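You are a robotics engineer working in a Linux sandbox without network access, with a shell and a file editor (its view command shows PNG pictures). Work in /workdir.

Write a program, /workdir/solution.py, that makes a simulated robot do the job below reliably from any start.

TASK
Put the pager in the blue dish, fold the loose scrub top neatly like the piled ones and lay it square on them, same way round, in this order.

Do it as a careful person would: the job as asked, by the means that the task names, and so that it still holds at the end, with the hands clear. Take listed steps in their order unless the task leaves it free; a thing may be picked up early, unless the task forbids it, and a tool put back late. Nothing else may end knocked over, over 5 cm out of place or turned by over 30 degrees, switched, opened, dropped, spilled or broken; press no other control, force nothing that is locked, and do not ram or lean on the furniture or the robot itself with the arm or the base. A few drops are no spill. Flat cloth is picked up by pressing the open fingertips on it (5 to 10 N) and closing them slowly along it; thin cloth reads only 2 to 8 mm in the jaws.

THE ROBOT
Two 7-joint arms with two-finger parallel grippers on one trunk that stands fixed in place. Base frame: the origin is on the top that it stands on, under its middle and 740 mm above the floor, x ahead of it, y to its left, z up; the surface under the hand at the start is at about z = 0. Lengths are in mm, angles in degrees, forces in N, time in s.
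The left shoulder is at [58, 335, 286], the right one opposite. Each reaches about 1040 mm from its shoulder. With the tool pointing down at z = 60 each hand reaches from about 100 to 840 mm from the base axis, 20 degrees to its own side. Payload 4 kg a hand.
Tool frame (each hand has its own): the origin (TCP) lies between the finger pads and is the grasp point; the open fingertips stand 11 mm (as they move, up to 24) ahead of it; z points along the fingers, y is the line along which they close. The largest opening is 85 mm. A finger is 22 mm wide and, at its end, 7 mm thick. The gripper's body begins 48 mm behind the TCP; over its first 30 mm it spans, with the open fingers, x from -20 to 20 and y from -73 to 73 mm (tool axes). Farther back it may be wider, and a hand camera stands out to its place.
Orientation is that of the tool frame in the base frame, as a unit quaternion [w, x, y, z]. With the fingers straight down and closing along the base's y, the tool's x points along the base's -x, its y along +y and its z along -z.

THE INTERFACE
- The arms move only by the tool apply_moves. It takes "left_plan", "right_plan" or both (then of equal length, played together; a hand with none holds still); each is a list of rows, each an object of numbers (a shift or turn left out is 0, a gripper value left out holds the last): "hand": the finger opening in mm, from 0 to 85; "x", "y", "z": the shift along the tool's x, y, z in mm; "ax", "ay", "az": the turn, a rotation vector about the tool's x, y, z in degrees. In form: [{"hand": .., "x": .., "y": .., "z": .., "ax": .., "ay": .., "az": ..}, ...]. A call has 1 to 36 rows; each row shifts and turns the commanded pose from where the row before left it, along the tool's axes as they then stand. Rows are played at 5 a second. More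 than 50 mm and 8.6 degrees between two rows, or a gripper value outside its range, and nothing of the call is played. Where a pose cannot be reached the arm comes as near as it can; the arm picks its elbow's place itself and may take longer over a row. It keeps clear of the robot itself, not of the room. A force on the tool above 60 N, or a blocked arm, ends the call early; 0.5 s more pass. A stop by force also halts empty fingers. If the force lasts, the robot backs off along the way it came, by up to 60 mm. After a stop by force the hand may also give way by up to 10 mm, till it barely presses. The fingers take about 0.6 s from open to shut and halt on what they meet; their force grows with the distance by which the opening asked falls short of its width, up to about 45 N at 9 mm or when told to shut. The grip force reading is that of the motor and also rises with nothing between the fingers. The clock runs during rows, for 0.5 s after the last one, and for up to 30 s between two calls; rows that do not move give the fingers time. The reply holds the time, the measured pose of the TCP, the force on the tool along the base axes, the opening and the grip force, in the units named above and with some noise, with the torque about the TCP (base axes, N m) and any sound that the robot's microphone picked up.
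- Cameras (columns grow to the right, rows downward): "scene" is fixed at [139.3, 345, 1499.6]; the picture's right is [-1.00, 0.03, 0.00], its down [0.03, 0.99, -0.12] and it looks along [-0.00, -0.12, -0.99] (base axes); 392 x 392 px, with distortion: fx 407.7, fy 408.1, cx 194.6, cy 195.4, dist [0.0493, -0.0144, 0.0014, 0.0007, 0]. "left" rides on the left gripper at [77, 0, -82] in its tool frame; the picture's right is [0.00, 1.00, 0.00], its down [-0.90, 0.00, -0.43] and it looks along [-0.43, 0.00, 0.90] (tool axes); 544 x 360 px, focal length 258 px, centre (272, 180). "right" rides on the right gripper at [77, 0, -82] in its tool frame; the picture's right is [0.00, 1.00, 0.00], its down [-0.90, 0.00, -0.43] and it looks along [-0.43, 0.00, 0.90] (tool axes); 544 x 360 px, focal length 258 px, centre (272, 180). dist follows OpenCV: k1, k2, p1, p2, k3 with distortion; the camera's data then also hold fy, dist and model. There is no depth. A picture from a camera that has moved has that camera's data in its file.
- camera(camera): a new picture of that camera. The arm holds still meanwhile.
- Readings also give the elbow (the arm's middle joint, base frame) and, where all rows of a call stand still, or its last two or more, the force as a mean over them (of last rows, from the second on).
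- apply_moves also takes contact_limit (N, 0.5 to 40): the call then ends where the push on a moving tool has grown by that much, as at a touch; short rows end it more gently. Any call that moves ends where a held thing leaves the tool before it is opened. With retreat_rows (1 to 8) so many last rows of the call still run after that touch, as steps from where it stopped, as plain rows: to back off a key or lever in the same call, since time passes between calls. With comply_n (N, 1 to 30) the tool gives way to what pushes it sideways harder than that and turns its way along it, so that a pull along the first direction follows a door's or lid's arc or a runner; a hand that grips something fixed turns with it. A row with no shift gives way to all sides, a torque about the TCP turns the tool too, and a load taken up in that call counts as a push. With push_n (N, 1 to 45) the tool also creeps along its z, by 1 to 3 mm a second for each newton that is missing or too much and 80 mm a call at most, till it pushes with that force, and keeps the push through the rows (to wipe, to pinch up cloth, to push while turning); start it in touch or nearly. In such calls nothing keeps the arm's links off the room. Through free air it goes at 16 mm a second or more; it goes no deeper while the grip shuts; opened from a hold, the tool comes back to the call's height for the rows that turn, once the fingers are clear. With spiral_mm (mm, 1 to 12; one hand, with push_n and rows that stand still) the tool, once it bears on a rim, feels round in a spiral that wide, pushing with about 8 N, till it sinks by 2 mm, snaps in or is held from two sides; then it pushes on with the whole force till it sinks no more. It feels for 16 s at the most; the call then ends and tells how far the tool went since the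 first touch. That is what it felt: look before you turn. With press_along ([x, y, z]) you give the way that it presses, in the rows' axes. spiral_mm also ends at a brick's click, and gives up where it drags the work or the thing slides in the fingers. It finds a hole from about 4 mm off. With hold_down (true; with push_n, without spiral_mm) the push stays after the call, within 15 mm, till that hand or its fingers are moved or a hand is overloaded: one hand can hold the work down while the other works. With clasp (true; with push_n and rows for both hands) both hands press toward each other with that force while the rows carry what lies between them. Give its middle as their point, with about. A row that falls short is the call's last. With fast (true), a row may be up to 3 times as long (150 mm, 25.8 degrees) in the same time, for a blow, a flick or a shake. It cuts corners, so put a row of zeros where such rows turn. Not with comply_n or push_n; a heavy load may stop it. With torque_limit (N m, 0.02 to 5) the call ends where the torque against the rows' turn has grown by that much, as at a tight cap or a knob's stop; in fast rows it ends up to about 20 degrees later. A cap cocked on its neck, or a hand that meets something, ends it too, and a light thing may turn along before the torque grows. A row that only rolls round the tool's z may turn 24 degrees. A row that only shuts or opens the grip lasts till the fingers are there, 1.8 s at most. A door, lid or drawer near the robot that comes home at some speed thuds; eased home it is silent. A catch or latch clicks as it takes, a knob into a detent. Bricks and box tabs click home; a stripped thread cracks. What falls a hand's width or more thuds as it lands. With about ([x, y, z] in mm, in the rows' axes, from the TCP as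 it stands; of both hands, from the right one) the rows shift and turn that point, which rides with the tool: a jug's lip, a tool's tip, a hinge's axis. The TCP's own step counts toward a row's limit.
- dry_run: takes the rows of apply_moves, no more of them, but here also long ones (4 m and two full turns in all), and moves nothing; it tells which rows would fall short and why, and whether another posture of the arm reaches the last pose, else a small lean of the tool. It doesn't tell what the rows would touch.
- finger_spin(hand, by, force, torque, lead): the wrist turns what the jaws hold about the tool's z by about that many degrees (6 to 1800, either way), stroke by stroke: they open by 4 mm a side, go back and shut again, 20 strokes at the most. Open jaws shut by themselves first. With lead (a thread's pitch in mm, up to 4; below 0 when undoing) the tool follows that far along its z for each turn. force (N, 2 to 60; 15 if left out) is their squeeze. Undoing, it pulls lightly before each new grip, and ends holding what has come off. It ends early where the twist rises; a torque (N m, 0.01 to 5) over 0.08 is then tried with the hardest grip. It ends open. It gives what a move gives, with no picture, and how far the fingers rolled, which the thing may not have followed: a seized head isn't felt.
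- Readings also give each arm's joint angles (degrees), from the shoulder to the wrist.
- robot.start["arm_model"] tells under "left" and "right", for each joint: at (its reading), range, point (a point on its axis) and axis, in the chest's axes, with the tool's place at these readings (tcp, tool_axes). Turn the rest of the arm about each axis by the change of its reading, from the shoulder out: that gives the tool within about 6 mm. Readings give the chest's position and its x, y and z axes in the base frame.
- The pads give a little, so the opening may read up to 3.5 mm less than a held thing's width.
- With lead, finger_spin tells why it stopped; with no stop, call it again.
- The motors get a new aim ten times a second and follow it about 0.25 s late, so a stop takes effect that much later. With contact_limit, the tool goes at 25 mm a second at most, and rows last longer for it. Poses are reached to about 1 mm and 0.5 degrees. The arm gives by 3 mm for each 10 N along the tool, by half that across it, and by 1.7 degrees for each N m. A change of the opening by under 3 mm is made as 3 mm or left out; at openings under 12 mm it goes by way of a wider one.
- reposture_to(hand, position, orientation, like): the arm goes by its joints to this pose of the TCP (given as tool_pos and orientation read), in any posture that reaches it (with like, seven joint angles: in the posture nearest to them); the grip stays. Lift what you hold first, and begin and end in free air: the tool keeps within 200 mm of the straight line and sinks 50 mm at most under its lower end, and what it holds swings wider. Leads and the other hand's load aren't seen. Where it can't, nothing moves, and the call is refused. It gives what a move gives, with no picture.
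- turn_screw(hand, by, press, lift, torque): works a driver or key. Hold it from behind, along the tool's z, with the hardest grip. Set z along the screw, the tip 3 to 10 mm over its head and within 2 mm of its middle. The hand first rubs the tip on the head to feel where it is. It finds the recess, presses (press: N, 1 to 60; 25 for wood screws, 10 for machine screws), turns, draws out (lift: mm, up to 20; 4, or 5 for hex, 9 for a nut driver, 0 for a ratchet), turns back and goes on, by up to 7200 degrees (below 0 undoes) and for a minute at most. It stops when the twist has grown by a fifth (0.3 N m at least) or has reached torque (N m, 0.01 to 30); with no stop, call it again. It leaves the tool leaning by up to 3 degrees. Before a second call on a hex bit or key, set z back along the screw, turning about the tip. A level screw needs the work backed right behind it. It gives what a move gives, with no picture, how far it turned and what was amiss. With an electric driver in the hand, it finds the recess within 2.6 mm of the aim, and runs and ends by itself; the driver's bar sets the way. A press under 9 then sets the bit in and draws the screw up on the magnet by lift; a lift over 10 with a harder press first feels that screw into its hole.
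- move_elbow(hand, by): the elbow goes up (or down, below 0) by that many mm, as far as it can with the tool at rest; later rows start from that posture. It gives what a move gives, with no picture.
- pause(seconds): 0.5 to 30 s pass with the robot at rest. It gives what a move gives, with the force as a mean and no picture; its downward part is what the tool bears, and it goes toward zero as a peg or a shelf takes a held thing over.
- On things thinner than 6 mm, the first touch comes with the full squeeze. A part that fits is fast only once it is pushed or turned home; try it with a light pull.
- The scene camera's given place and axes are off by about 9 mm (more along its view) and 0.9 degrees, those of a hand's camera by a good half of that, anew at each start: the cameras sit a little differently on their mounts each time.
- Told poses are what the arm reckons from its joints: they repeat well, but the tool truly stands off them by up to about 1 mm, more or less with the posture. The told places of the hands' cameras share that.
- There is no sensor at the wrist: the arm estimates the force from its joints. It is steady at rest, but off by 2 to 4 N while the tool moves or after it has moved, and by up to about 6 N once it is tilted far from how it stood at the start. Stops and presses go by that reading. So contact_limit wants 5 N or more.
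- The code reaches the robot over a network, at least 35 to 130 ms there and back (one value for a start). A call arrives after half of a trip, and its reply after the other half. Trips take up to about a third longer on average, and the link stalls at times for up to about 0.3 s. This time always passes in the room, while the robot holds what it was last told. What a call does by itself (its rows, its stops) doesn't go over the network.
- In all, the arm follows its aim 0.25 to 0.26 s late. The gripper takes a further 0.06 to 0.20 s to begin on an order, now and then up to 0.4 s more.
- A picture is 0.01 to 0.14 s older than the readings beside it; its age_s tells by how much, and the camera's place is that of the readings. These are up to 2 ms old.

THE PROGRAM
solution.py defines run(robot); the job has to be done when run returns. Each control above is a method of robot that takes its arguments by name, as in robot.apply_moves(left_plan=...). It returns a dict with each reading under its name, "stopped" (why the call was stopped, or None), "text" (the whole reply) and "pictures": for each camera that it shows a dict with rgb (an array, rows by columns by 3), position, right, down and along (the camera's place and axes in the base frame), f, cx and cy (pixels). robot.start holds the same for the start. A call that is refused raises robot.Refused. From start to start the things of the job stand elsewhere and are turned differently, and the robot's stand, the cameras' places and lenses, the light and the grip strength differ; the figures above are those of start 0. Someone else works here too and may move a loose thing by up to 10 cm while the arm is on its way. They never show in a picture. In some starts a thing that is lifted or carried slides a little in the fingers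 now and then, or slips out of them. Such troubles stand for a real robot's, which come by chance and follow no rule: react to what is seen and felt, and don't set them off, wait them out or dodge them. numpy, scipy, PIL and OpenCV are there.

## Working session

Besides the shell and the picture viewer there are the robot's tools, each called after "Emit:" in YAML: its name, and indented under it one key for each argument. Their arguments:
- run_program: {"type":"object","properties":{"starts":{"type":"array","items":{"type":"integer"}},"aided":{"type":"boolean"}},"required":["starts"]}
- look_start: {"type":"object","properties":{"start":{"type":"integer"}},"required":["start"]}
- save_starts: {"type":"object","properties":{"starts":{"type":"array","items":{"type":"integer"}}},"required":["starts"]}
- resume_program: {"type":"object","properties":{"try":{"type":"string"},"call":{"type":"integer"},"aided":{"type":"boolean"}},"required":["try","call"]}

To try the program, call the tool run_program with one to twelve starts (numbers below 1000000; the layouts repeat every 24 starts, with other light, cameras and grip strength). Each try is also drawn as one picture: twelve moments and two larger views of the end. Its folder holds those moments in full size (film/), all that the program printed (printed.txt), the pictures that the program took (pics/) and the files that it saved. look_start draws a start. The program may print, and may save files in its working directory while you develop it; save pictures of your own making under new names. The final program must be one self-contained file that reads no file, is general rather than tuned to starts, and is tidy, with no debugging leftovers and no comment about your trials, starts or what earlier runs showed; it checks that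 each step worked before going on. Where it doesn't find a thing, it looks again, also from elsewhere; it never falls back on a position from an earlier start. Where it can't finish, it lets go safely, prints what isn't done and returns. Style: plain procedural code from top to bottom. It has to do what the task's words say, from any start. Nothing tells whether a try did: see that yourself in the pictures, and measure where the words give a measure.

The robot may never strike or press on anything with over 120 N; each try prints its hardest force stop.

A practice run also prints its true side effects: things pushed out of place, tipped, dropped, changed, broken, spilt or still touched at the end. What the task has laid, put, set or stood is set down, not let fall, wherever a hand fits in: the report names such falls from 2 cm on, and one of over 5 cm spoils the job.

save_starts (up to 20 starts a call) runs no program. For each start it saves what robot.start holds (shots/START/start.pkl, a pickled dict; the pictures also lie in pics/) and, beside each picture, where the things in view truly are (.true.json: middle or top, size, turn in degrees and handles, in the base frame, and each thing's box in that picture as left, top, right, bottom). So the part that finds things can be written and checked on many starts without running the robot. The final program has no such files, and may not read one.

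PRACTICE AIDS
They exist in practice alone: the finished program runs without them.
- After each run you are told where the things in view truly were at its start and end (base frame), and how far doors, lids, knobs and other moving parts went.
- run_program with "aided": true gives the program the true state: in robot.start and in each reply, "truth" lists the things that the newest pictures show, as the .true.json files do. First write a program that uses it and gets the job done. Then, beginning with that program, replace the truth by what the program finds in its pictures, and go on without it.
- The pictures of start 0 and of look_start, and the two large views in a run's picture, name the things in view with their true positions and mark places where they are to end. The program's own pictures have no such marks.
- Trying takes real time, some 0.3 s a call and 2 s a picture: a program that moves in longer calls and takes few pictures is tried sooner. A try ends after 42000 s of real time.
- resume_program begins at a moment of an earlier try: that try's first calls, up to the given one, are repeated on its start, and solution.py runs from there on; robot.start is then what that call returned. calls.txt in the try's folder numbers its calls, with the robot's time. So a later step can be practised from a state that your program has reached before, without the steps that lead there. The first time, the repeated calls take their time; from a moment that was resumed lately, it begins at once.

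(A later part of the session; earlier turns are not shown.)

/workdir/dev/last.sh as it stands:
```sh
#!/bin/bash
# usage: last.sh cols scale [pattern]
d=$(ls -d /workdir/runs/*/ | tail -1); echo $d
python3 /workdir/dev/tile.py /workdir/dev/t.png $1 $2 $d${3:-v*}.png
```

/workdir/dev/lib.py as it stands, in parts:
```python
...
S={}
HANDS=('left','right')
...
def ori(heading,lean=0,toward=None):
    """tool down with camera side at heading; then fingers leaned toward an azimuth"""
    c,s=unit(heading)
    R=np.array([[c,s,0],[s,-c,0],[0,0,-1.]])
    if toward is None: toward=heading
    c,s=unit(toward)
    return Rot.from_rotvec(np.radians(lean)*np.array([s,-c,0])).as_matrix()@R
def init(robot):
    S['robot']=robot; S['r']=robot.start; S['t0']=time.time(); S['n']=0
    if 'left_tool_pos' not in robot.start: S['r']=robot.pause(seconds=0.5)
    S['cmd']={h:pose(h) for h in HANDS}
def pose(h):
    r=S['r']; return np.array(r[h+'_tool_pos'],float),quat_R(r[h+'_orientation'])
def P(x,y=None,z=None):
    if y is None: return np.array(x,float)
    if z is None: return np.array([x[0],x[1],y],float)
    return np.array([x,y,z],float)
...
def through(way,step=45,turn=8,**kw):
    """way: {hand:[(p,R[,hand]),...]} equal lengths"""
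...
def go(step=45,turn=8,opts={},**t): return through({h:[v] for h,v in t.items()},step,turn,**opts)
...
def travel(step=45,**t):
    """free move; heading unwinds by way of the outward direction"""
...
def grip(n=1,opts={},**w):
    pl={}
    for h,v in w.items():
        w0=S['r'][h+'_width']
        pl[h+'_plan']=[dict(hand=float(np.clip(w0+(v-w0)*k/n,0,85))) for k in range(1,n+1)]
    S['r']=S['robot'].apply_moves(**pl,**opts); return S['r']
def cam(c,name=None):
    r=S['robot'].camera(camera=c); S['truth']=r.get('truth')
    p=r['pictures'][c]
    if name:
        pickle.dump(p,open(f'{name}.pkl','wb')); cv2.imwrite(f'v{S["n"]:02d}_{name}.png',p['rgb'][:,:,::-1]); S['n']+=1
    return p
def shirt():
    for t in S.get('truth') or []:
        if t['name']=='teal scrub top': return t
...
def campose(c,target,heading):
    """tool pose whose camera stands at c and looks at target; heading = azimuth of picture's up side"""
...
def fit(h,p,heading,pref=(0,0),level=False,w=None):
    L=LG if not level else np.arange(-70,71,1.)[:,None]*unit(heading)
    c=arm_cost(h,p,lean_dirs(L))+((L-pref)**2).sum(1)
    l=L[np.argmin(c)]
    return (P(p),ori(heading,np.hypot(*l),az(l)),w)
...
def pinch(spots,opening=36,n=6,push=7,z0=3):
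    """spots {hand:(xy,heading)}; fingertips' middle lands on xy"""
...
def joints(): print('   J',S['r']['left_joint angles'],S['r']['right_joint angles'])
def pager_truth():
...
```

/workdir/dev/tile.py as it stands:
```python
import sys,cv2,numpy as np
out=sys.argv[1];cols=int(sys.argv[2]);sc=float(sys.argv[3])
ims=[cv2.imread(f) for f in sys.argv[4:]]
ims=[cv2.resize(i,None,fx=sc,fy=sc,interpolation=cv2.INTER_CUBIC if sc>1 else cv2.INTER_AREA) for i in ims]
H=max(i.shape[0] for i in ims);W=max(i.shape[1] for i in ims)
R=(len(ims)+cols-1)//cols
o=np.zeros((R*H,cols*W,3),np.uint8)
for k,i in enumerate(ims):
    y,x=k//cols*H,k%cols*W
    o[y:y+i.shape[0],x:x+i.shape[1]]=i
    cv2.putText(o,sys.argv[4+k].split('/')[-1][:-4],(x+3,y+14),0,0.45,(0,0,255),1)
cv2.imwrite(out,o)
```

Emit:
run_program:
  starts: [0,24]
  aided: true

```text
start 0: the program ran to its end; ended at 68 s after 33 calls; force stops 0; side effects: none; picture: runs/007_start0/film.png
truly, at the start (base frame, mm): pager middle [153.0, -58.0, 10.0], turned 83.0 degrees; dish top [181.0, 627.0, 4.0], turned 62.0 degrees; teal scrub top middle [327.0, 241.0, 7.0], its own corners (two of the hem, then the upper outer ends) [[579.0, 374.0, 2.0], [370.0, -76.0, 2.0], [387.0, -66.0, 5.0], [279.0, 303.0, 9.0]], the middle of its top edge [513.0, 298.0, 6.0], 49% lying open; blue dish middle [181.0, 627.0, 13.0], turned 62.0 degrees; folded teal scrub top middle [349.0, -310.0, 49.0], turned 95.0 degrees; folded teal scrub top middle [340.0, -312.0, 29.0], turned 96.0 degrees; folded teal scrub top middle [334.0, -316.0, 9.0], turned 93.0 degrees
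truly, at the end (base frame, mm): pager middle [181.0, 629.0, 14.0], turned -118.0 degrees; dish top [181.0, 627.0, 4.0], turned 62.0 degrees; teal scrub top middle [424.0, 441.0, 21.0], its own corners (two of the hem, then the upper outer ends) [[443.0, 528.0, 2.0], [497.0, 523.0, 2.0], [542.0, 512.0, 1.0], [329.0, 519.0, 1.0]], the middle of its top edge [465.0, 556.0, 26.0], 23% lying open; long red sample tube middle [497.0, -545.0, 59.0], turned 90.0 degrees; folded teal scrub top middle [349.0, -310.0, 49.0], turned 95.0 degrees; folded teal scrub top middle [340.0, -312.0, 29.0], turned 96.0 degrees; short yellow sample tube middle [497.0, -583.0, 46.0], turned 90.0 degrees; folded teal scrub top middle [334.0, -316.0, 9.0], turned 93.0 degrees; short yellow sample tube middle [497.0, -621.0, 46.0], turned 90.0 degrees; long red sample tube middle [497.0, -659.0, 59.0], turned 90.0 degrees; rotor cross middle [342.0, -670.0, 23.0], turned 90.0 degrees
46.0 F=[0.3, -1.7, 0.8] | r [399.8, -350.6, 250.2] w=85.2 F=[0.7, 1.9, -0.2]
dish t=23.6 wall=21  | l [180.9, 626.4, 150.4] w=62.4 F=[-0.7, -1.6, 0.9] | r [399.9, -350.4, 250.2] w=85.2 F=[0.7, 1.8, -0.1]
pinch t=34.9 wall=88  | l [458.9, 108.8, 28.1] w=4.8 F=[0.0, -0.9, 6.8] | r [350.5, -249.5, 199.1] w=85.2 F=[0.1, -0.7, 2.5]
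 t=37.1 wall=117  | l [457.9, 269.8, 208.4] w=4.8 F=[-0.1, -2.3, 3.4] | r [350.5, -249.5, 199.1] w=85.2 F=[0.2, -0.7, 2.6]
  shirt {'centre': [369.0, 299.0, 41.0], 'corners': [[587.0, 354.0, 2.0], [294.0, 496.0, 16.0], [196.0, 280.0, 10.0], [354.0, 90.0, 12.0]], 'top_z': 198.0, 'own_corners': [[587.0, 354.0, 2.0], [524.0, 262.0, 33.0], [505.0, 221.0, 42.0], [283.0, 296.0, 16.0]], 'lies_open': 0.29, 'neck': [519.0, 287.0, 18.0]}
pinch t=48.9 wall=277  | l [458.1, 269.5, 208.0] w=4.8 F=[-0.1, -2.3, 3.3] | r [359.1, -46.5, 24.1] w=0.0 F=[-0.1, 0.3, 8.6]
 t=53.5 wall=344  | l [397.1, 471.1, 598.8] w=4.0 F=[0.6, -0.7, -0.8] | r [397.8, -111.3, 627.1] w=0.0 F=[-0.5, 1.1, 0.2]
   J [-12.6, 0.4, 10.2, 54.0, 0.2, 105.8, -67.3] [52.9, 3.8, 21.9, 46.5, -0.4, 104.9, 58.1]
  shirt {'centre': [405.0, 455.0, 344.0], 'corners': [[475.0, 354.0, 323.0], [440.0, 571.0, 309.0], [316.0, 545.0, 346.0], [347.0, 336.0, 258.0]], 'top_z': 594.0, 'own_corners': [[477.0, 515.0, 323.0], [428.0, 534.0, 412.0], [448.0, 518.0, 437.0], [414.0, 527.0, 45.0]], 'lies_open': 0.08, 'neck': [351.0, 537.0, 419.0]}
 t=56.4 wall=378  | l [179.4, 468.0, 449.9] w=4.0 F=[0.0, -0.6, 1.2] | r [180.4, -110.7, 478.7] w=0.0 F=[-0.4, 1.8, -0.5]
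   J [-16.9, -19.3, 18.2, 94.5, 6.1, 103.7, -54.7] [62.6, -7.2, 0.8, 81.5, 0.7, 105.6, 28.4]
  shirt {'centre': [193.0, 447.0, 203.0], 'corners': [[226.0, 348.0, 180.0], [322.0, 502.0, 12.0], [101.0, 540.0, 189.0], [110.0, 357.0, 102.0]], 'top_z': 440.0, 'own_corners': [[239.0, 557.0, 171.0], [201.0, 520.0, 258.0], [226.0, 508.0, 285.0], [299.0, 516.0, 1.0]], 'lies_open': 0.09, 'neck': [131.0, 527.0, 264.0]}
 t=61.6 wall=452  | l [618.6, 468.6, 38.8] w=4.0 F=[-1.1, -2.4, 1.0] | r [654.2, -110.1, 39.5] w=0.0 F=[1.2, -0.9, 0.3]
   J [-9.0, 52.1, 9.8, 76.9, -10.0, 52.2, -68.8] [27.3, 59.4, 16.7, 60.8, -16.4, 62.1, 79.4]
  shirt {'centre': [424.0, 441.0, 21.0], 'corners': [[651.0, 464.0, -16.0], [543.0, 561.0, 2.0], [227.0, 492.0, 31.0], [312.0, 311.0, 16.0]], 'top_z': 58.0, 'own_corners': [[443.0, 528.0, 2.0], [497.0, 523.0, 2.0], [542.0, 512.0, 1.0], [329.0, 519.0, 1.0]], 'lies_open': 0.23, 'neck': [465.0, 556.0, 26.0]}
Thu Dec 31 17:38:42 2026

start 24: the program ran to its end; ended at 74 s after 33 calls; force stops 0; side effects: st pager was dropped, not set down; picture: runs/007_start24/film.png
truly, at the start (base frame, mm): pager middle [153.0, -58.0, 10.0], turned 83.0 degrees; dish top [181.0, 627.0, 4.0], turned 62.0 degrees; teal scrub top middle [327.0, 241.0, 7.0], its own corners (two of the hem, then the upper outer ends) [[579.0, 374.0, 2.0], [370.0, -76.0, 2.0], [387.0, -66.0, 5.0], [279.0, 303.0, 9.0]], the middle of its top edge [513.0, 298.0, 6.0], 49% lying open; blue dish middle [181.0, 627.0, 13.0], turned 62.0 degrees; folded teal scrub top middle [349.0, -310.0, 49.0], turned 95.0 degrees; folded teal scrub top middle [340.0, -312.0, 29.0], turned 96.0 degrees; folded teal scrub top middle [334.0, -316.0, 9.0], turned 93.0 degrees
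truly, at the end (base frame, mm): pager middle [417.0, 159.0, 10.0], turned 127.0 degrees; dish top [181.0, 627.0, 4.0], turned 62.0 degrees; teal scrub top middle [395.0, 453.0, 21.0], its own corners (two of the hem, then the upper outer ends) [[446.0, 485.0, 2.0], [458.0, 509.0, 12.0], [530.0, 465.0, 1.0], [189.0, 538.0, 1.0]], the middle of its top edge [475.0, 546.0, 2.0], 26% lying open; long red sample tube middle [497.0, -545.0, 59.0], turned 90.0 degrees; folded teal scrub top middle [349.0, -310.0, 49.0], turned 95.0 degrees; folded teal scrub top middle [340.0, -312.0, 29.0], turned 96.0 degrees; short yellow sample tube middle [497.0, -583.0, 46.0], turned 90.0 degrees; folded teal scrub top middle [334.0, -316.0, 9.0], turned 93.0 degrees; short yellow sample tube middle [497.0, -621.0, 46.0], turned 90.0 degrees; long red sample tube middle [497.0, -659.0, 59.0], turned 90.0 degrees; rotor cross middle [342.0, -670.0, 23.0], turned 90.0 degrees
.2, -2.3, 0.4] | r [400.3, -349.4, 250.1] w=85.0 F=[0.5, 1.4, -0.9]
pinch t=37.7 wall=177  | l [458.4, 108.3, 28.1] w=6.3 F=[-0.7, -0.3, 6.4] | r [350.4, -250.5, 199.7] w=85.0 F=[1.0, 0.9, -1.6]
   SHORT left 4.4 0.2 [-30.3, 29.7, -56.3, 102.0, 27.3, 63.3, -65.0]
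 t=40.5 wall=220  | l [458.1, 271.3, 205.8] w=5.9 F=[-0.3, -0.2, -1.3] | r [350.4, -250.4, 199.7] w=85.0 F=[1.2, 0.9, -1.5]
  shirt {'centre': [366.0, 299.0, 39.0], 'corners': [[586.0, 355.0, 2.0], [257.0, 487.0, 14.0], [190.0, 272.0, 14.0], [332.0, 100.0, 3.0]], 'top_z': 196.0, 'own_corners': [[586.0, 355.0, 2.0], [449.0, 275.0, 7.0], [481.0, 263.0, 29.0], [283.0, 295.0, 12.0]], 'lies_open': 0.29, 'neck': [518.0, 286.0, 15.0]}
pinch t=52.5 wall=365  | l [458.2, 271.2, 205.8] w=5.9 F=[-0.3, -0.3, -1.4] | r [359.7, -46.1, 24.1] w=0.0 F=[-1.8, -0.8, 9.0]
   SHORT right 4.3 0.3 [50.3, 4.0, 18.0, 46.2, 0.7, 105.1, 57.4]
 t=57.0 wall=421  | l [400.1, 471.7, 598.7] w=3.5 F=[1.0, -0.3, -1.7] | r [396.9, -110.0, 627.0] w=0.0 F=[0.1, 0.6, -1.5]
   J [-61.2, 3.1, -42.7, 51.8, 3.7, 106.2, -69.5] [50.3, 4.0, 18.0, 46.2, 0.7, 105.1, 57.4]
  shirt {'centre': [404.0, 467.0, 323.0], 'corners': [[514.0, 511.0, 266.0], [492.0, 571.0, 349.0], [279.0, 463.0, 69.0], [403.0, 352.0, 223.0]], 'top_z': 588.0, 'own_corners': [[470.0, 466.0, 311.0], [432.0, 512.0, 378.0], [453.0, 487.0, 425.0], [404.0, 537.0, 44.0]], 'lies_open': 0.1, 'neck': [466.0, 540.0, 419.0]}
 t=60.8 wall=477  | l [189.7, 470.2, 480.6] w=3.5 F=[0.6, -0.6, -2.1] | r [190.8, -110.1, 508.9] w=0.0 F=[-0.3, 0.4, -0.7]
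   J [-72.6, -17.4, -13.5, 87.7, -5.0, 106.3, -31.9] [59.4, -9.1, -1.2, 77.5, 1.5, 106.0, 29.8]
  shirt {'centre': [192.0, 458.0, 207.0], 'corners': [[298.0, 527.0, 140.0], [142.0, 547.0, 4.0], [57.0, 482.0, 1.0], [220.0, 343.0, 107.0]], 'top_z': 470.0, 'own_corners': [[253.0, 457.0, 189.0], [214.0, 501.0, 259.0], [234.0, 476.0, 306.0], [186.0, 536.0, 1.0]], 'lies_open': 0.11, 'neck': [249.0, 537.0, 301.0]}
 t=66.2 wall=559  | l [619.1, 469.1, 38.5] w=3.5 F=[-0.4, -1.4, -0.2] | r [656.6, -107.5, 41.7] w=0.0 F=[-0.6, 1.0, -0.7]
   J [-28.3, 55.8, -28.0, 75.8, 28.1, 55.5, -95.1] [26.1, 59.3, 13.7, 60.0, -13.5, 62.1, 77.5]
  shirt {'centre': [395.0, 453.0, 21.0], 'corners': [[624.0, 434.0, 9.0], [553.0, 569.0, 2.0], [149.0, 533.0, 2.0], [121.0, 424.0, 8.0]], 'top_z': 61.0, 'own_corners': [[446.0, 485.0, 2.0], [458.0, 509.0, 12.0], [530.0, 465.0, 1.0], [189.0, 538.0, 1.0]], 'lies_open': 0.26, 'neck': [475.0, 546.0, 2.0]}
Thu Dec 31 17:40:06 2026
```

```bash
cd /workdir; ls -d runs/*; python3 dev/tile.py dev/t.png 4 0.8 runs/*7_start0/v*.png runs/*_start24/v0[3678]*.png
```

```text
runs/002_start1
runs/004_start0
runs/005_start0
runs/006_start0
runs/007_start0
runs/007_start24
```

View /workdir/dev/t.png

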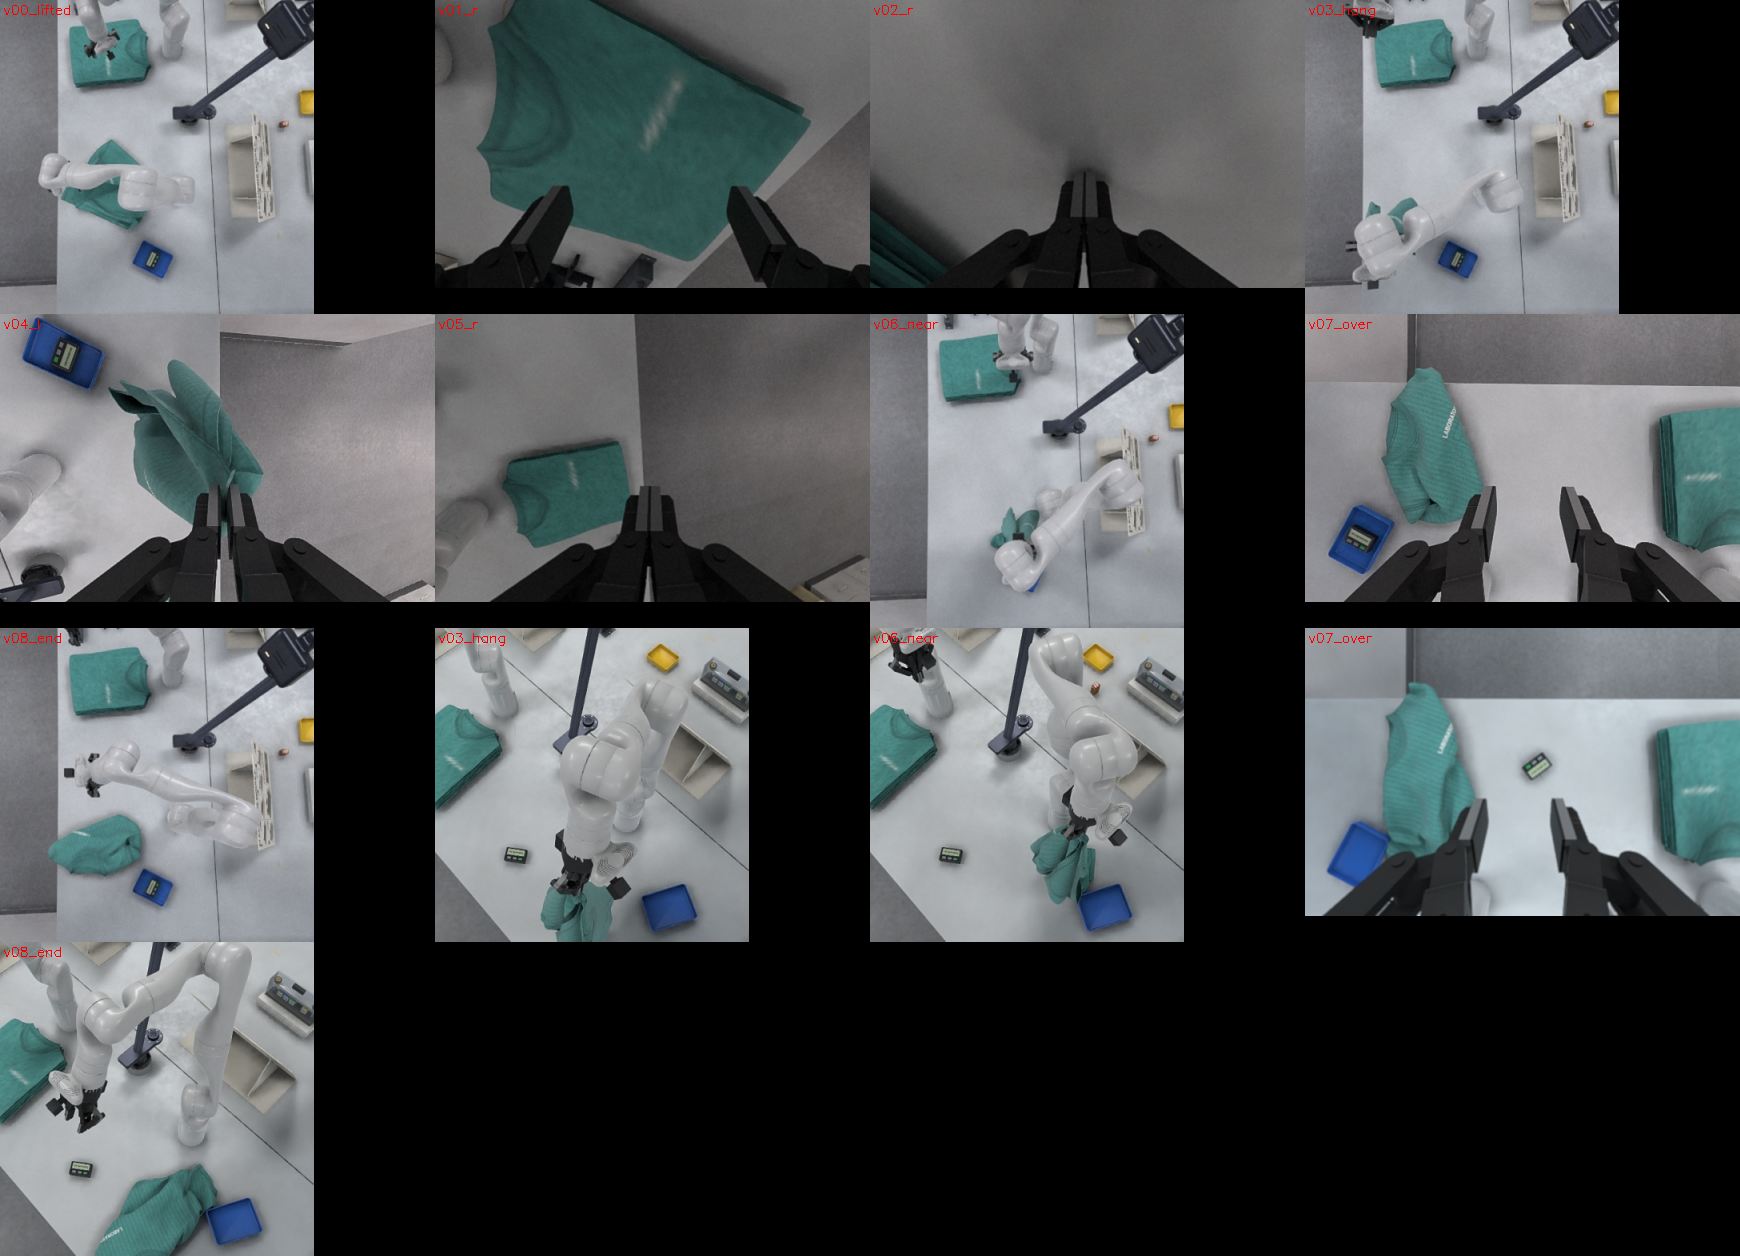

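```bash
cd /workdir
cat >> dev/lib.py <<'E'
import os
def variant():
    os.makedirs('/workdir/dev/var',exist_ok=True)
    for k in range(100):
        try: os.mkdir(f'/workdir/dev/var/{k}'); print('variant',k); return k
        except FileExistsError: pass
def brief(tag=''):
    t=shirt(); f=lambda a:[int(v) for v in a]
    if t: print('  ',tag,'H-',f(t['own_corners'][0]),'H+',f(t['own_corners'][1]),'T+',f(t['own_corners'][2]),'T-',f(t['own_corners'][3]),'neck',f(t['neck']),'top',t['top_z'],t['lies_open'])
def status(tag=''):
    r=S['r']
    print(tag,'t=%.0f/%.0f'%(r['time_s'],time.time()-S['t0']),r['stopped'] or '',*[f"|{h[0]} {[round(v) for v in r[h+'_tool_pos']]} w{r[h+'_width']} F{[round(v) for v in r[h+'_contact_force']]}" for h in HANDS])
E
cat > solution.py <<'E'
import sys; sys.path.insert(0,'/workdir/dev')
from lib import *
def run(robot):
    init(robot); var=variant()
    spot,hd,op,push=[((472,108),-20,36,7),((472,108),-20,22,5),((458,108),0,20,4),((400,150),0,36,7),((400,150),0,20,4),((466,108),70,30,6)][var]
    travel(left=(P(450,200,150),ori(0)),right=campose([430,-120,260],[460,110,20],None))
    pinch({'left':(spot,hd)},op,6,push)
    cam('left','l')
    go(step=25,left=(pose('left')[0]+[0,20,90],None)); status()
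    cam('right','r'); brief()
E
rm -rf dev/var; cat runs/007_start0/calls.txt | sed -n 10,22p
```

```text
10 23.6 s apply_moves
11 27.4 s apply_moves
12 28.8 s apply_moves
13 30.1 s apply_moves
14 34.9 s apply_moves
15 37.1 s apply_moves
16 37.2 s camera
17 37.3 s camera
18 39.3 s apply_moves
19 40.5 s apply_moves
20 48.9 s apply_moves
21 49.0 s camera
22 53.5 s apply_moves
```

Emit:
run_program:
  starts: [48,72,96,120,144,168]
  aided: true

```text
start 48: the program ran to its end; ended at 13 s after 7 calls; force stops 0; side effects: none; picture: runs/008_start48/film.png
truly, at the start (base frame, mm): pager middle [153.0, -58.0, 10.0], turned 83.0 degrees; dish top [181.0, 627.0, 4.0], turned 62.0 degrees; teal scrub top middle [327.0, 242.0, 7.0], its own corners (two of the hem, then the upper outer ends) [[578.0, 374.0, 2.0], [370.0, -76.0, 2.0], [387.0, -66.0, 5.0], [279.0, 303.0, 9.0]], the middle of its top edge [513.0, 298.0, 6.0], 49% lying open; folded teal scrub top middle [349.0, -310.0, 49.0], turned 95.0 degrees; blue dish middle [181.0, 627.0, 13.0], turned 62.0 degrees; folded teal scrub top middle [340.0, -312.0, 29.0], turned 96.0 degrees; folded teal scrub top middle [334.0, -316.0, 9.0], turned 93.0 degrees
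truly, at the end (base frame, mm): pager middle [153.0, -58.0, 10.0], turned 83.0 degrees; dish top [181.0, 627.0, 4.0], turned 62.0 degrees; teal scrub top middle [328.0, 241.0, 7.0], its own corners (two of the hem, then the upper outer ends) [[580.0, 371.0, 2.0], [374.0, -74.0, 2.0], [391.0, -63.0, 6.0], [279.0, 303.0, 9.0]], the middle of its top edge [513.0, 296.0, 6.0], 48% lying open; folded teal scrub top middle [349.0, -310.0, 49.0], turned 95.0 degrees; folded teal scrub top middle [340.0, -312.0, 29.0], turned 96.0 degrees; folded teal scrub top middle [334.0, -316.0, 9.0], turned 93.0 degrees
variant 2
pinch t=11/98  |l [458, 108, 28] w0.0 F[0, -1, 4] |r [436, -71, 159] w85.0 F[2, 1, -1]
 t=12/133  |l [458, 128, 118] w0.0 F[1, 0, 0] |r [436, -71, 159] w85.0 F[2, 1, -1]
    H- [580, 371, 2] H+ [374, -74, 2] T+ [391, -63, 6] T- [279, 303, 9] neck [513, 296, 6] top 48.0 0.48

start 72: the program ran to its end; ended at 15 s after 7 calls; force stops 0; side effects: st top is still touched; picture: runs/008_start72/film.png
truly, at the start (base frame, mm): pager middle [153.0, -58.0, 10.0], turned 83.0 degrees; dish top [181.0, 627.0, 4.0], turned 62.0 degrees; teal scrub top middle [327.0, 242.0, 7.0], its own corners (two of the hem, then the upper outer ends) [[578.0, 374.0, 2.0], [370.0, -76.0, 2.0], [387.0, -66.0, 5.0], [279.0, 303.0, 9.0]], the middle of its top edge [513.0, 298.0, 6.0], 49% lying open; folded teal scrub top middle [349.0, -310.0, 49.0], turned 95.0 degrees; folded teal scrub top middle [340.0, -312.0, 29.0], turned 96.0 degrees; folded teal scrub top middle [334.0, -316.0, 9.0], turned 93.0 degrees; blue dish middle [181.0, 627.0, 13.0], turned 62.0 degrees
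truly, at the end (base frame, mm): dish top [181.0, 627.0, 4.0], turned 62.0 degrees; teal scrub top middle [332.0, 243.0, 11.0], its own corners (two of the hem, then the upper outer ends) [[582.0, 364.0, 2.0], [375.0, -74.0, 2.0], [424.0, -27.0, 6.0], [280.0, 300.0, 9.0]], the middle of its top edge [514.0, 289.0, 6.0], 47% lying open; folded teal scrub top middle [349.0, -310.0, 49.0], turned 95.0 degrees; folded teal scrub top middle [340.0, -312.0, 29.0], turned 96.0 degrees; folded teal scrub top middle [334.0, -316.0, 9.0], turned 93.0 degrees
variant 1
pinch t=13/197  |l [473, 106, 27] w1.5 F[1, 1, 4] |r [437, -71, 159] w85.2 F[-1, 2, 2]
 t=15/296  |l [473, 127, 115] w1.5 F[0, 1, -2] |r [437, -71, 159] w85.2 F[-1, 3, 2]
    H- [582, 364, 2] H+ [375, -74, 2] T+ [424, -27, 6] T- [280, 300, 9] neck [514, 289, 6] top 97.0 0.47

start 96: the program ran to its end; ended at 19 s after 7 calls; force stops 0; side effects: st top is still touched; picture: runs/008_start96/film.png
truly, at the start (base frame, mm): pager middle [153.0, -58.0, 10.0], turned 83.0 degrees; dish top [181.0, 627.0, 4.0], turned 62.0 degrees; teal scrub top middle [327.0, 241.0, 7.0], its own corners (two of the hem, then the upper outer ends) [[579.0, 374.0, 2.0], [370.0, -76.0, 2.0], [387.0, -66.0, 5.0], [279.0, 303.0, 9.0]], the middle of its top edge [513.0, 298.0, 6.0], 49% lying open; blue dish middle [181.0, 627.0, 13.0], turned 62.0 degrees; folded teal scrub top middle [349.0, -310.0, 49.0], turned 95.0 degrees; folded teal scrub top middle [340.0, -312.0, 29.0], turned 96.0 degrees; folded teal scrub top middle [334.0, -316.0, 9.0], turned 93.0 degrees
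truly, at the end (base frame, mm): pager middle [153.0, -58.0, 10.0], turned 83.0 degrees; dish top [181.0, 627.0, 4.0], turned 62.0 degrees; teal scrub top middle [332.0, 245.0, 14.0], its own corners (two of the hem, then the upper outer ends) [[580.0, 362.0, 2.0], [379.0, -68.0, 2.0], [412.0, -3.0, 9.0], [281.0, 297.0, 16.0]], the middle of its top edge [505.0, 279.0, 6.0], 45% lying open; folded teal scrub top middle [349.0, -310.0, 49.0], turned 95.0 degrees; folded teal scrub top middle [340.0, -312.0, 29.0], turned 96.0 degrees; folded teal scrub top middle [334.0, -316.0, 9.0], turned 93.0 degrees
variant 4
pinch t=18/326  |l [400, 148, 29] w3.0 F[-1, 2, 4] |r [437, -71, 159] w85.1 F[1, 3, 1]
 t=19/358  |l [400, 169, 117] w3.0 F[-1, 2, 0] |r [437, -71, 159] w85.1 F[1, 3, 1]
    H- [580, 362, 2] H+ [379, -68, 2] T+ [412, -3, 9] T- [281, 297, 16] neck [505, 279, 6] top 102.0 0.45

start 120: the program ran to its end; ended at 15 s after 7 calls; force stops 0; side effects: st top is still touched; picture: runs/008_start120/film.png
truly, at the start (base frame, mm): pager middle [153.0, -58.0, 10.0], turned 83.0 degrees; dish top [181.0, 627.0, 4.0], turned 62.0 degrees; teal scrub top middle [327.0, 241.0, 7.0], its own corners (two of the hem, then the upper outer ends) [[579.0, 374.0, 2.0], [370.0, -76.0, 2.0], [387.0, -66.0, 5.0], [279.0, 303.0, 9.0]], the middle of its top edge [513.0, 298.0, 6.0], 49% lying open; blue dish middle [181.0, 627.0, 13.0], turned 62.0 degrees
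truly, at the end (base frame, mm): pager middle [153.0, -58.0, 10.0], turned 83.0 degrees; dish top [181.0, 627.0, 4.0], turned 62.0 degrees; teal scrub top middle [336.0, 240.0, 11.0], its own corners (two of the hem, then the upper outer ends) [[583.0, 373.0, 2.0], [384.0, -79.0, 2.0], [422.0, -35.0, 4.0], [284.0, 297.0, 10.0]], the middle of its top edge [518.0, 296.0, 9.0], 47% lying open; folded teal scrub top middle [349.0, -310.0, 49.0], turned 95.0 degrees; folded teal scrub top middle [340.0, -312.0, 29.0], turned 96.0 degrees; folded teal scrub top middle [334.0, -316.0, 9.0], turned 93.0 degrees
variant 5
pinch t=13/144  |l [467, 108, 28] w0.4 F[-1, -1, 6] |r [437, -71, 159] w85.3 F[1, 4, -2]
 t=15/199  |l [467, 128, 116] w0.4 F[-1, -2, 0] |r [437, -71, 159] w85.3 F[1, 4, -2]
    H- [583, 373, 2] H+ [384, -79, 2] T+ [422, -35, 4] T- [284, 297, 10] neck [518, 296, 9] top 94.0 0.47

start 144: the program ran to its end; ended at 14 s after 7 calls; force stops 0; side effects: st top is still touched; picture: runs/008_start144/film.png
truly, at the start (base frame, mm): pager middle [153.0, -58.0, 10.0], turned 83.0 degrees; dish top [181.0, 627.0, 4.0], turned 62.0 degrees; teal scrub top middle [327.0, 241.0, 7.0], its own corners (two of the hem, then the upper outer ends) [[579.0, 374.0, 2.0], [370.0, -76.0, 2.0], [387.0, -66.0, 5.0], [279.0, 303.0, 9.0]], the middle of its top edge [513.0, 298.0, 6.0], 49% lying open; blue dish middle [181.0, 627.0, 13.0], turned 62.0 degrees; folded teal scrub top middle [349.0, -310.0, 49.0], turned 95.0 degrees
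truly, at the end (base frame, mm): pager middle [153.0, -58.0, 10.0], turned 83.0 degrees; dish top [181.0, 627.0, 4.0], turned 62.0 degrees; teal scrub top middle [336.0, 242.0, 13.0], its own corners (two of the hem, then the upper outer ends) [[583.0, 358.0, 2.0], [378.0, -72.0, 2.0], [438.0, -20.0, 1.0], [281.0, 298.0, 11.0]], the middle of its top edge [513.0, 282.0, 13.0], 47% lying open; folded teal scrub top middle [349.0, -310.0, 49.0], turned 95.0 degrees; folded teal scrub top middle [340.0, -312.0, 29.0], turned 96.0 degrees; folded teal scrub top middle [334.0, -316.0, 9.0], turned 93.0 degrees
variant 0
pinch t=12/165  |l [473, 108, 27] w2.7 F[-1, 1, 6] |r [436, -70, 160] w85.2 F[3, 0, 1]
 t=14/211  |l [472, 128, 114] w2.7 F[-1, 1, 0] |r [436, -70, 160] w85.2 F[3, 0, 1]
    H- [583, 358, 2] H+ [378, -72, 2] T+ [438, -20, 1] T- [281, 298, 11] neck [513, 283, 13] top 102.0 0.47

start 168: the program ran to its end; ended at 17 s after 7 calls; force stops 0; side effects: st top is still touched; picture: runs/008_start168/film.png
truly, at the start (base frame, mm): pager middle [153.0, -58.0, 10.0], turned 83.0 degrees; dish top [181.0, 627.0, 4.0], turned 62.0 degrees; teal scrub top middle [327.0, 242.0, 7.0], its own corners (two of the hem, then the upper outer ends) [[578.0, 374.0, 2.0], [370.0, -76.0, 2.0], [387.0, -66.0, 5.0], [279.0, 303.0, 9.0]], the middle of its top edge [513.0, 298.0, 6.0], 49% lying open; blue dish middle [181.0, 627.0, 13.0], turned 62.0 degrees; folded teal scrub top middle [349.0, -310.0, 49.0], turned 95.0 degrees; folded teal scrub top middle [340.0, -312.0, 29.0], turned 96.0 degrees; folded teal scrub top middle [334.0, -316.0, 9.0], turned 93.0 degrees
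truly, at the end (base frame, mm): pager middle [153.0, -58.0, 10.0], turned 83.0 degrees; dish top [181.0, 627.0, 4.0], turned 62.0 degrees; teal scrub top middle [334.0, 245.0, 15.0], its own corners (two of the hem, then the upper outer ends) [[580.0, 362.0, 2.0], [384.0, -65.0, 2.0], [417.0, 0.0, 9.0], [282.0, 296.0, 16.0]], the middle of its top edge [509.0, 281.0, 8.0], 44% lying open; folded teal scrub top middle [349.0, -310.0, 49.0], turned 95.0 degrees; folded teal scrub top middle [340.0, -312.0, 29.0], turned 96.0 degrees; folded teal scrub top middle [334.0, -316.0, 9.0], turned 93.0 degrees
variant 3
pinch t=16/314  |l [400, 150, 28] w5.1 F[0, 3, 7] |r [436, -71, 160] w85.3 F[-2, -1, 3]
   SHORT left 4.4 0.3 [19.7, 25.3, -6.9, 115.8, 4.9, 39.2, -29.8]
 t=17/350  |l [400, 171, 114] w3.5 F[1, 1, 0] |r [436, -71, 159] w85.3 F[-2, -1, 2]
    H- [580, 362, 2] H+ [384, -65, 2] T+ [417, 0, 9] T- [282, 295, 16] neck [509, 281, 9] top 101.0 0.44
```

```bash
cd /workdir; cat > dev/vars.sh <<'E'
#!/bin/bash
# usage: vars.sh cols scale pattern : tiles pictures of the last run call, ordered by variant
n=$(ls -d /workdir/runs/*/ | tail -1 | xargs basename | cut -c1-3)
f=""
for d in $(for d in /workdir/runs/${n}_*; do echo "$(grep -m1 '^variant' $d/printed.txt | cut -d' ' -f2) $d"; done | sort -n | awk '{print $NF}'); do echo $d; f="$f $(ls $d/${3:-v*}.png)"; done
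python3 /workdir/dev/tile.py /workdir/dev/t.png $1 $2 $f
E
chmod +x dev/vars.sh; dev/vars.sh 4 0.75
```

```text
/workdir/runs/008_start144
/workdir/runs/008_start72
/workdir/runs/008_start48
/workdir/runs/008_start168
/workdir/runs/008_start96
/workdir/runs/008_start120
```

View /workdir/dev/t.png

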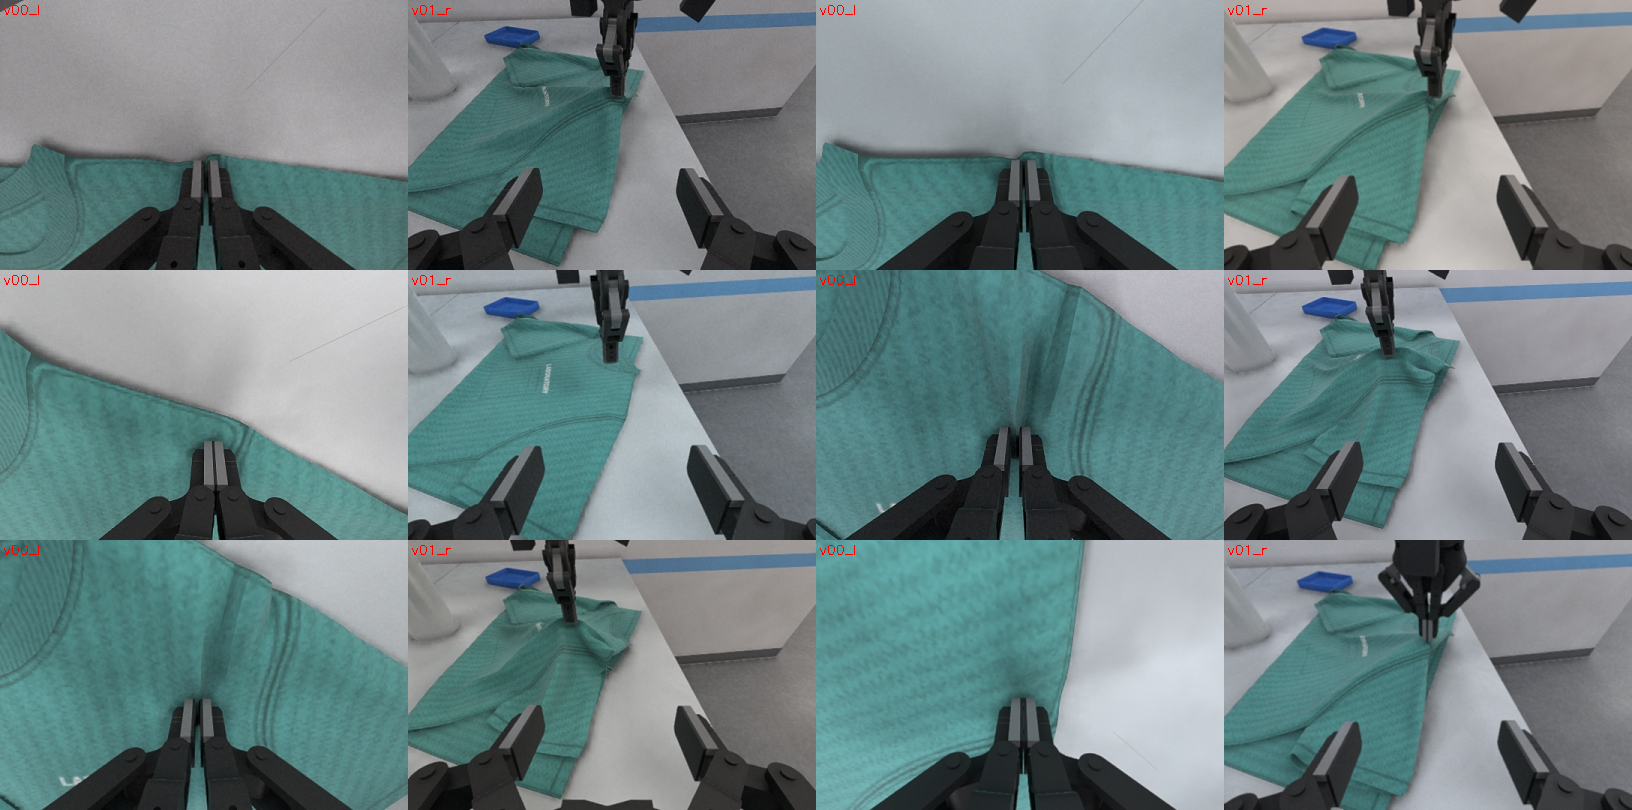

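```bash
cd /workdir
cat > solution.py <<'E'
import sys; sys.path.insert(0,'/workdir/dev')
from lib import *
def run(robot):
    init(robot); var=variant()
    pager_truth()
    travel(left=(P(450,200,150),ori(-20)),right=campose([400,-60,330],[380,0,0],120))
    pinch({'left':((472,108),-20)})
    go(step=35,left=fit('left',P(450,190,220),20)); status()
    cam('right','r'); brief()
    c=np.array(shirt()['own_corners'][1][:2])+[-11,30]
    pinch({'right':(c,154)},z0=-1)
    cam('right','r')
    through({'left':[fit('left',P(440,300,330),45),fit('left',P(420,420,500),70),fit('left',P(400,480,600),70)],
             'right':[fit('right',P(400,-46,250),130),fit('right',P(410,-80,500),100),fit('right',P(400,-105,630),90)]},step=35); status(); joints()
    cam('scene','hang'); cam('left','l'); cam('right','r'); brief()
    pts=[(290,570),(180,450),(300,340),(620,40)]
    through({'left':[fit('left',P(x,480,z),70) for x,z in pts[:2]],'right':[fit('right',P(x,-105,z+30),90) for x,z in pts[:2]]},step=35); status()
    cam('scene','near'); brief()
    through({'left':[fit('left',P(x,480,z),70) for x,z in pts[2:]],'right':[fit('right',P(x+35,-105,z),90) for x,z in pts[2:]]},step=35); status()
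    grip(1,left=40,right=40)
    go(left=(pose('left')[0]+[30,0,100],None),right=(pose('right')[0]+[30,0,100],None))
    travel(left=campose([330,200,580],[370,200,0],0)+(85,),right=(P(450,-400,250),ori(0)))
    cam('left','over'); cam('scene','end'); brief(); status()
E
rm -rf dev/var
```

```text
(no output)
```

Emit:
run_program:
  starts: [0]
  aided: true

```text
start 0: the program ran to its end; ended at 71 s after 32 calls; force stops 0; side effects: none; picture: runs/009_start0/film.png
truly, at the start (base frame, mm): pager middle [153.0, -58.0, 10.0], turned 83.0 degrees; dish top [181.0, 627.0, 4.0], turned 62.0 degrees; teal scrub top middle [327.0, 241.0, 7.0], its own corners (two of the hem, then the upper outer ends) [[579.0, 374.0, 2.0], [370.0, -76.0, 2.0], [387.0, -66.0, 5.0], [279.0, 303.0, 9.0]], the middle of its top edge [513.0, 298.0, 6.0], 49% lying open; blue dish middle [181.0, 627.0, 13.0], turned 62.0 degrees; folded teal scrub top middle [349.0, -310.0, 49.0], turned 95.0 degrees; folded teal scrub top middle [340.0, -312.0, 29.0], turned 96.0 degrees; folded teal scrub top middle [334.0, -316.0, 9.0], turned 93.0 degrees
truly, at the end (base frame, mm): pager middle [181.0, 629.0, 14.0], turned -118.0 degrees; dish top [181.0, 627.0, 4.0], turned 62.0 degrees; teal scrub top middle [439.0, 220.0, -1.0], its own corners (two of the hem, then the upper outer ends) [[239.0, -145.0, 2.0], [624.0, -130.0, -84.0], [514.0, 397.0, 4.0], [356.0, 391.0, 1.0]], the middle of its top edge [448.0, 524.0, 2.0], 75% lying open; long red sample tube middle [497.0, -545.0, 59.0], turned 90.0 degrees; folded teal scrub top middle [349.0, -310.0, 49.0], turned 95.0 degrees; folded teal scrub top middle [340.0, -312.0, 29.0], turned 96.0 degrees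; short yellow sample tube middle [497.0, -583.0, 46.0], turned 90.0 degrees; folded teal scrub top middle [334.0, -316.0, 9.0], turned 93.0 degrees; short yellow sample tube middle [497.0, -621.0, 46.0], turned 90.0 degrees; long red sample tube middle [497.0, -659.0, 59.0], turned 90.0 degrees; rotor cross middle [342.0, -670.0, 23.0], turned 90.0 degrees
variant 0
pager t=13/10  |l [153, -57, 120] w46.0 F[0, -2, 1] |r [400, -351, 250] w85.2 F[1, 2, 0]
dish t=24/22  |l [181, 626, 148] w62.4 F[-1, -2, 1] |r [400, -350, 250] w85.2 F[1, 2, 0]
pinch t=39/135  |l [473, 109, 27] w3.1 F[-1, -1, 7] |r [411, -70, 217] w85.2 F[0, -1, 2]
 t=41/162  |l [450, 190, 218] w2.9 F[0, -2, 2] |r [411, -70, 217] w85.2 F[0, -1, 2]
    H- [583, 358, 2] H+ [376, -73, 2] T+ [508, 159, 29] T- [279, 301, 30] neck [494, 274, 50] top 205.0 0.43
pinch t=53/339  |l [450, 190, 217] w2.9 F[-1, -2, 1] |r [366, -42, 27] w6.5 F[0, 2, 7]
 t=57/479  |l [398, 480, 600] w3.1 F[0, -2, 1] |r [400, -102, 628] w4.0 F[-1, 2, 0]
   J [-12.1, 1.2, 13.0, 52.8, -0.9, 106.4, -45.5] [55.8, 5.6, 24.9, 44.2, -0.6, 106.2, 58.0]
    H- [432, -131, 152] H+ [402, -115, 587] T+ [428, 423, 406] T- [394, 413, 39] neck [393, 526, 402] top 619.0 0.12
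 t=60/589  |l [180, 481, 450] w3.1 F[-1, 0, 2] |r [179, -105, 480] w4.0 F[0, 1, 1]
    H- [203, -132, 2] H+ [166, -125, 445] T+ [211, 417, 255] T- [304, 404, 1] neck [170, 523, 255] top 467.0 0.16
 t=65/721  |l [621, 482, 38] w3.1 F[-1, -2, 1] |r [655, -107, 38] w4.0 F[-1, 2, 1]
    H- [239, -145, 2] H+ [624, -130, -84] T+ [514, 397, 4] T- [356, 391, 1] neck [448, 524, 2] top 27.0 0.75
 t=71/763  |l [303, 200, 470] w85.2 F[-1, -6, 1] |r [450, -400, 250] w40.0 F[-1, 2, 0]
```

```bash
cd /workdir; dev/last.sh 4 0.8
```

```text
/workdir/runs/009_start0/
```

View /workdir/dev/t.png

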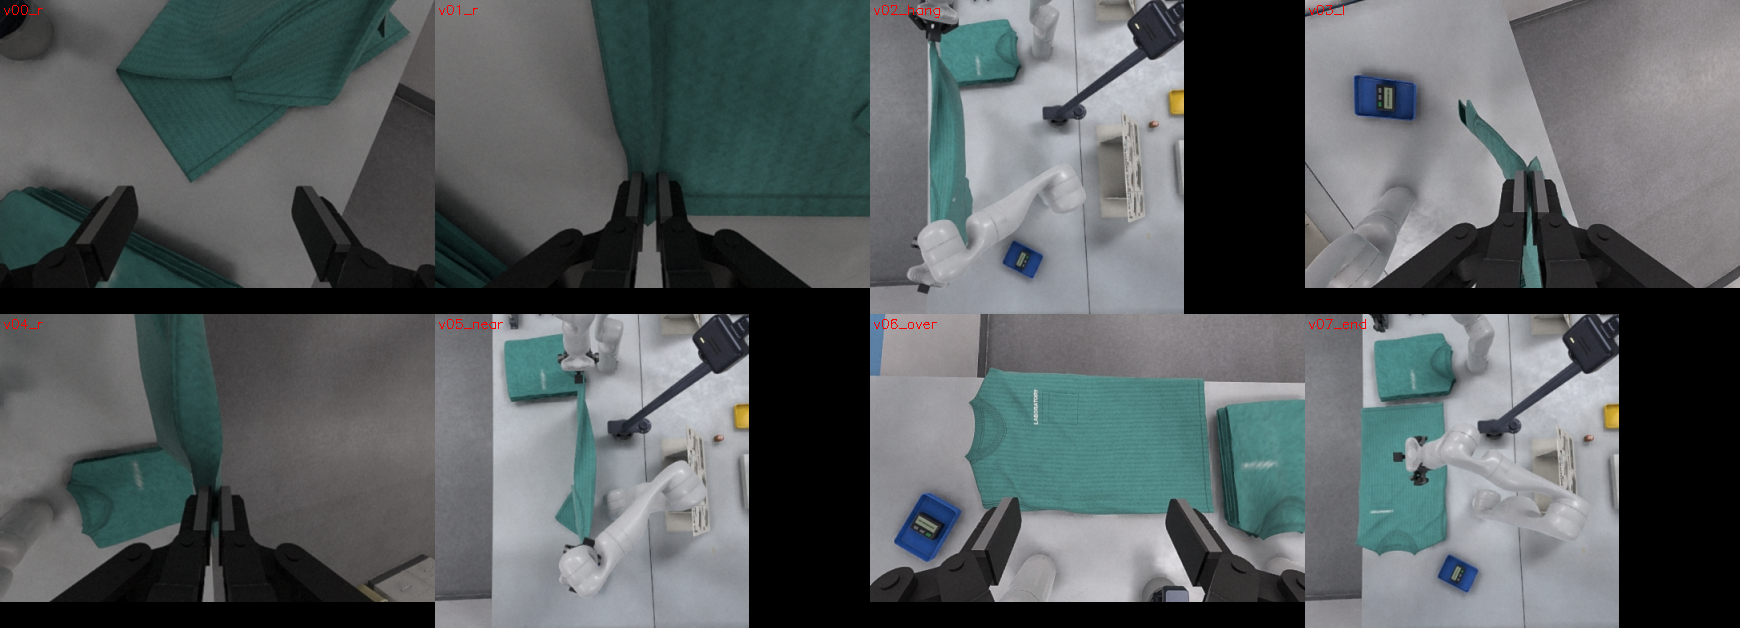

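```bash
cd /workdir; cp solution.py dev/exp_spread1.py
python3 dev/grid.py 100,680,-240,640,3,0.7 runs/009_start0/over.pkl; cat runs/009_start0/calls.txt | tr '\n' ';'
```

```text
1 5.4 s apply_moves;2 8.8 s apply_moves;3 9.9 s apply_moves;4 11.7 s apply_moves;5 13.1 s apply_moves;6 16.3 s apply_moves;7 19.4 s apply_moves;8 20.7 s apply_moves;9 22.8 s apply_moves;10 24.0 s apply_moves;11 28.2 s apply_moves;12 29.6 s apply_moves;13 30.8 s apply_moves;14 38.8 s apply_moves;15 41.0 s apply_moves;16 41.1 s camera;17 43.3 s apply_moves;18 44.5 s apply_moves;19 52.7 s apply_moves;20 52.8 s camera;21 57.2 s apply_moves;22 57.3 s camera;23 57.4 s camera;24 57.6 s camera;25 60.1 s apply_moves;26 60.3 s camera;27 64.7 s apply_moves;28 65.9 s apply_moves;29 67.1 s apply_moves;30 71.0 s apply_moves;31 71.2 s camera;32 71.3 s camera;
```

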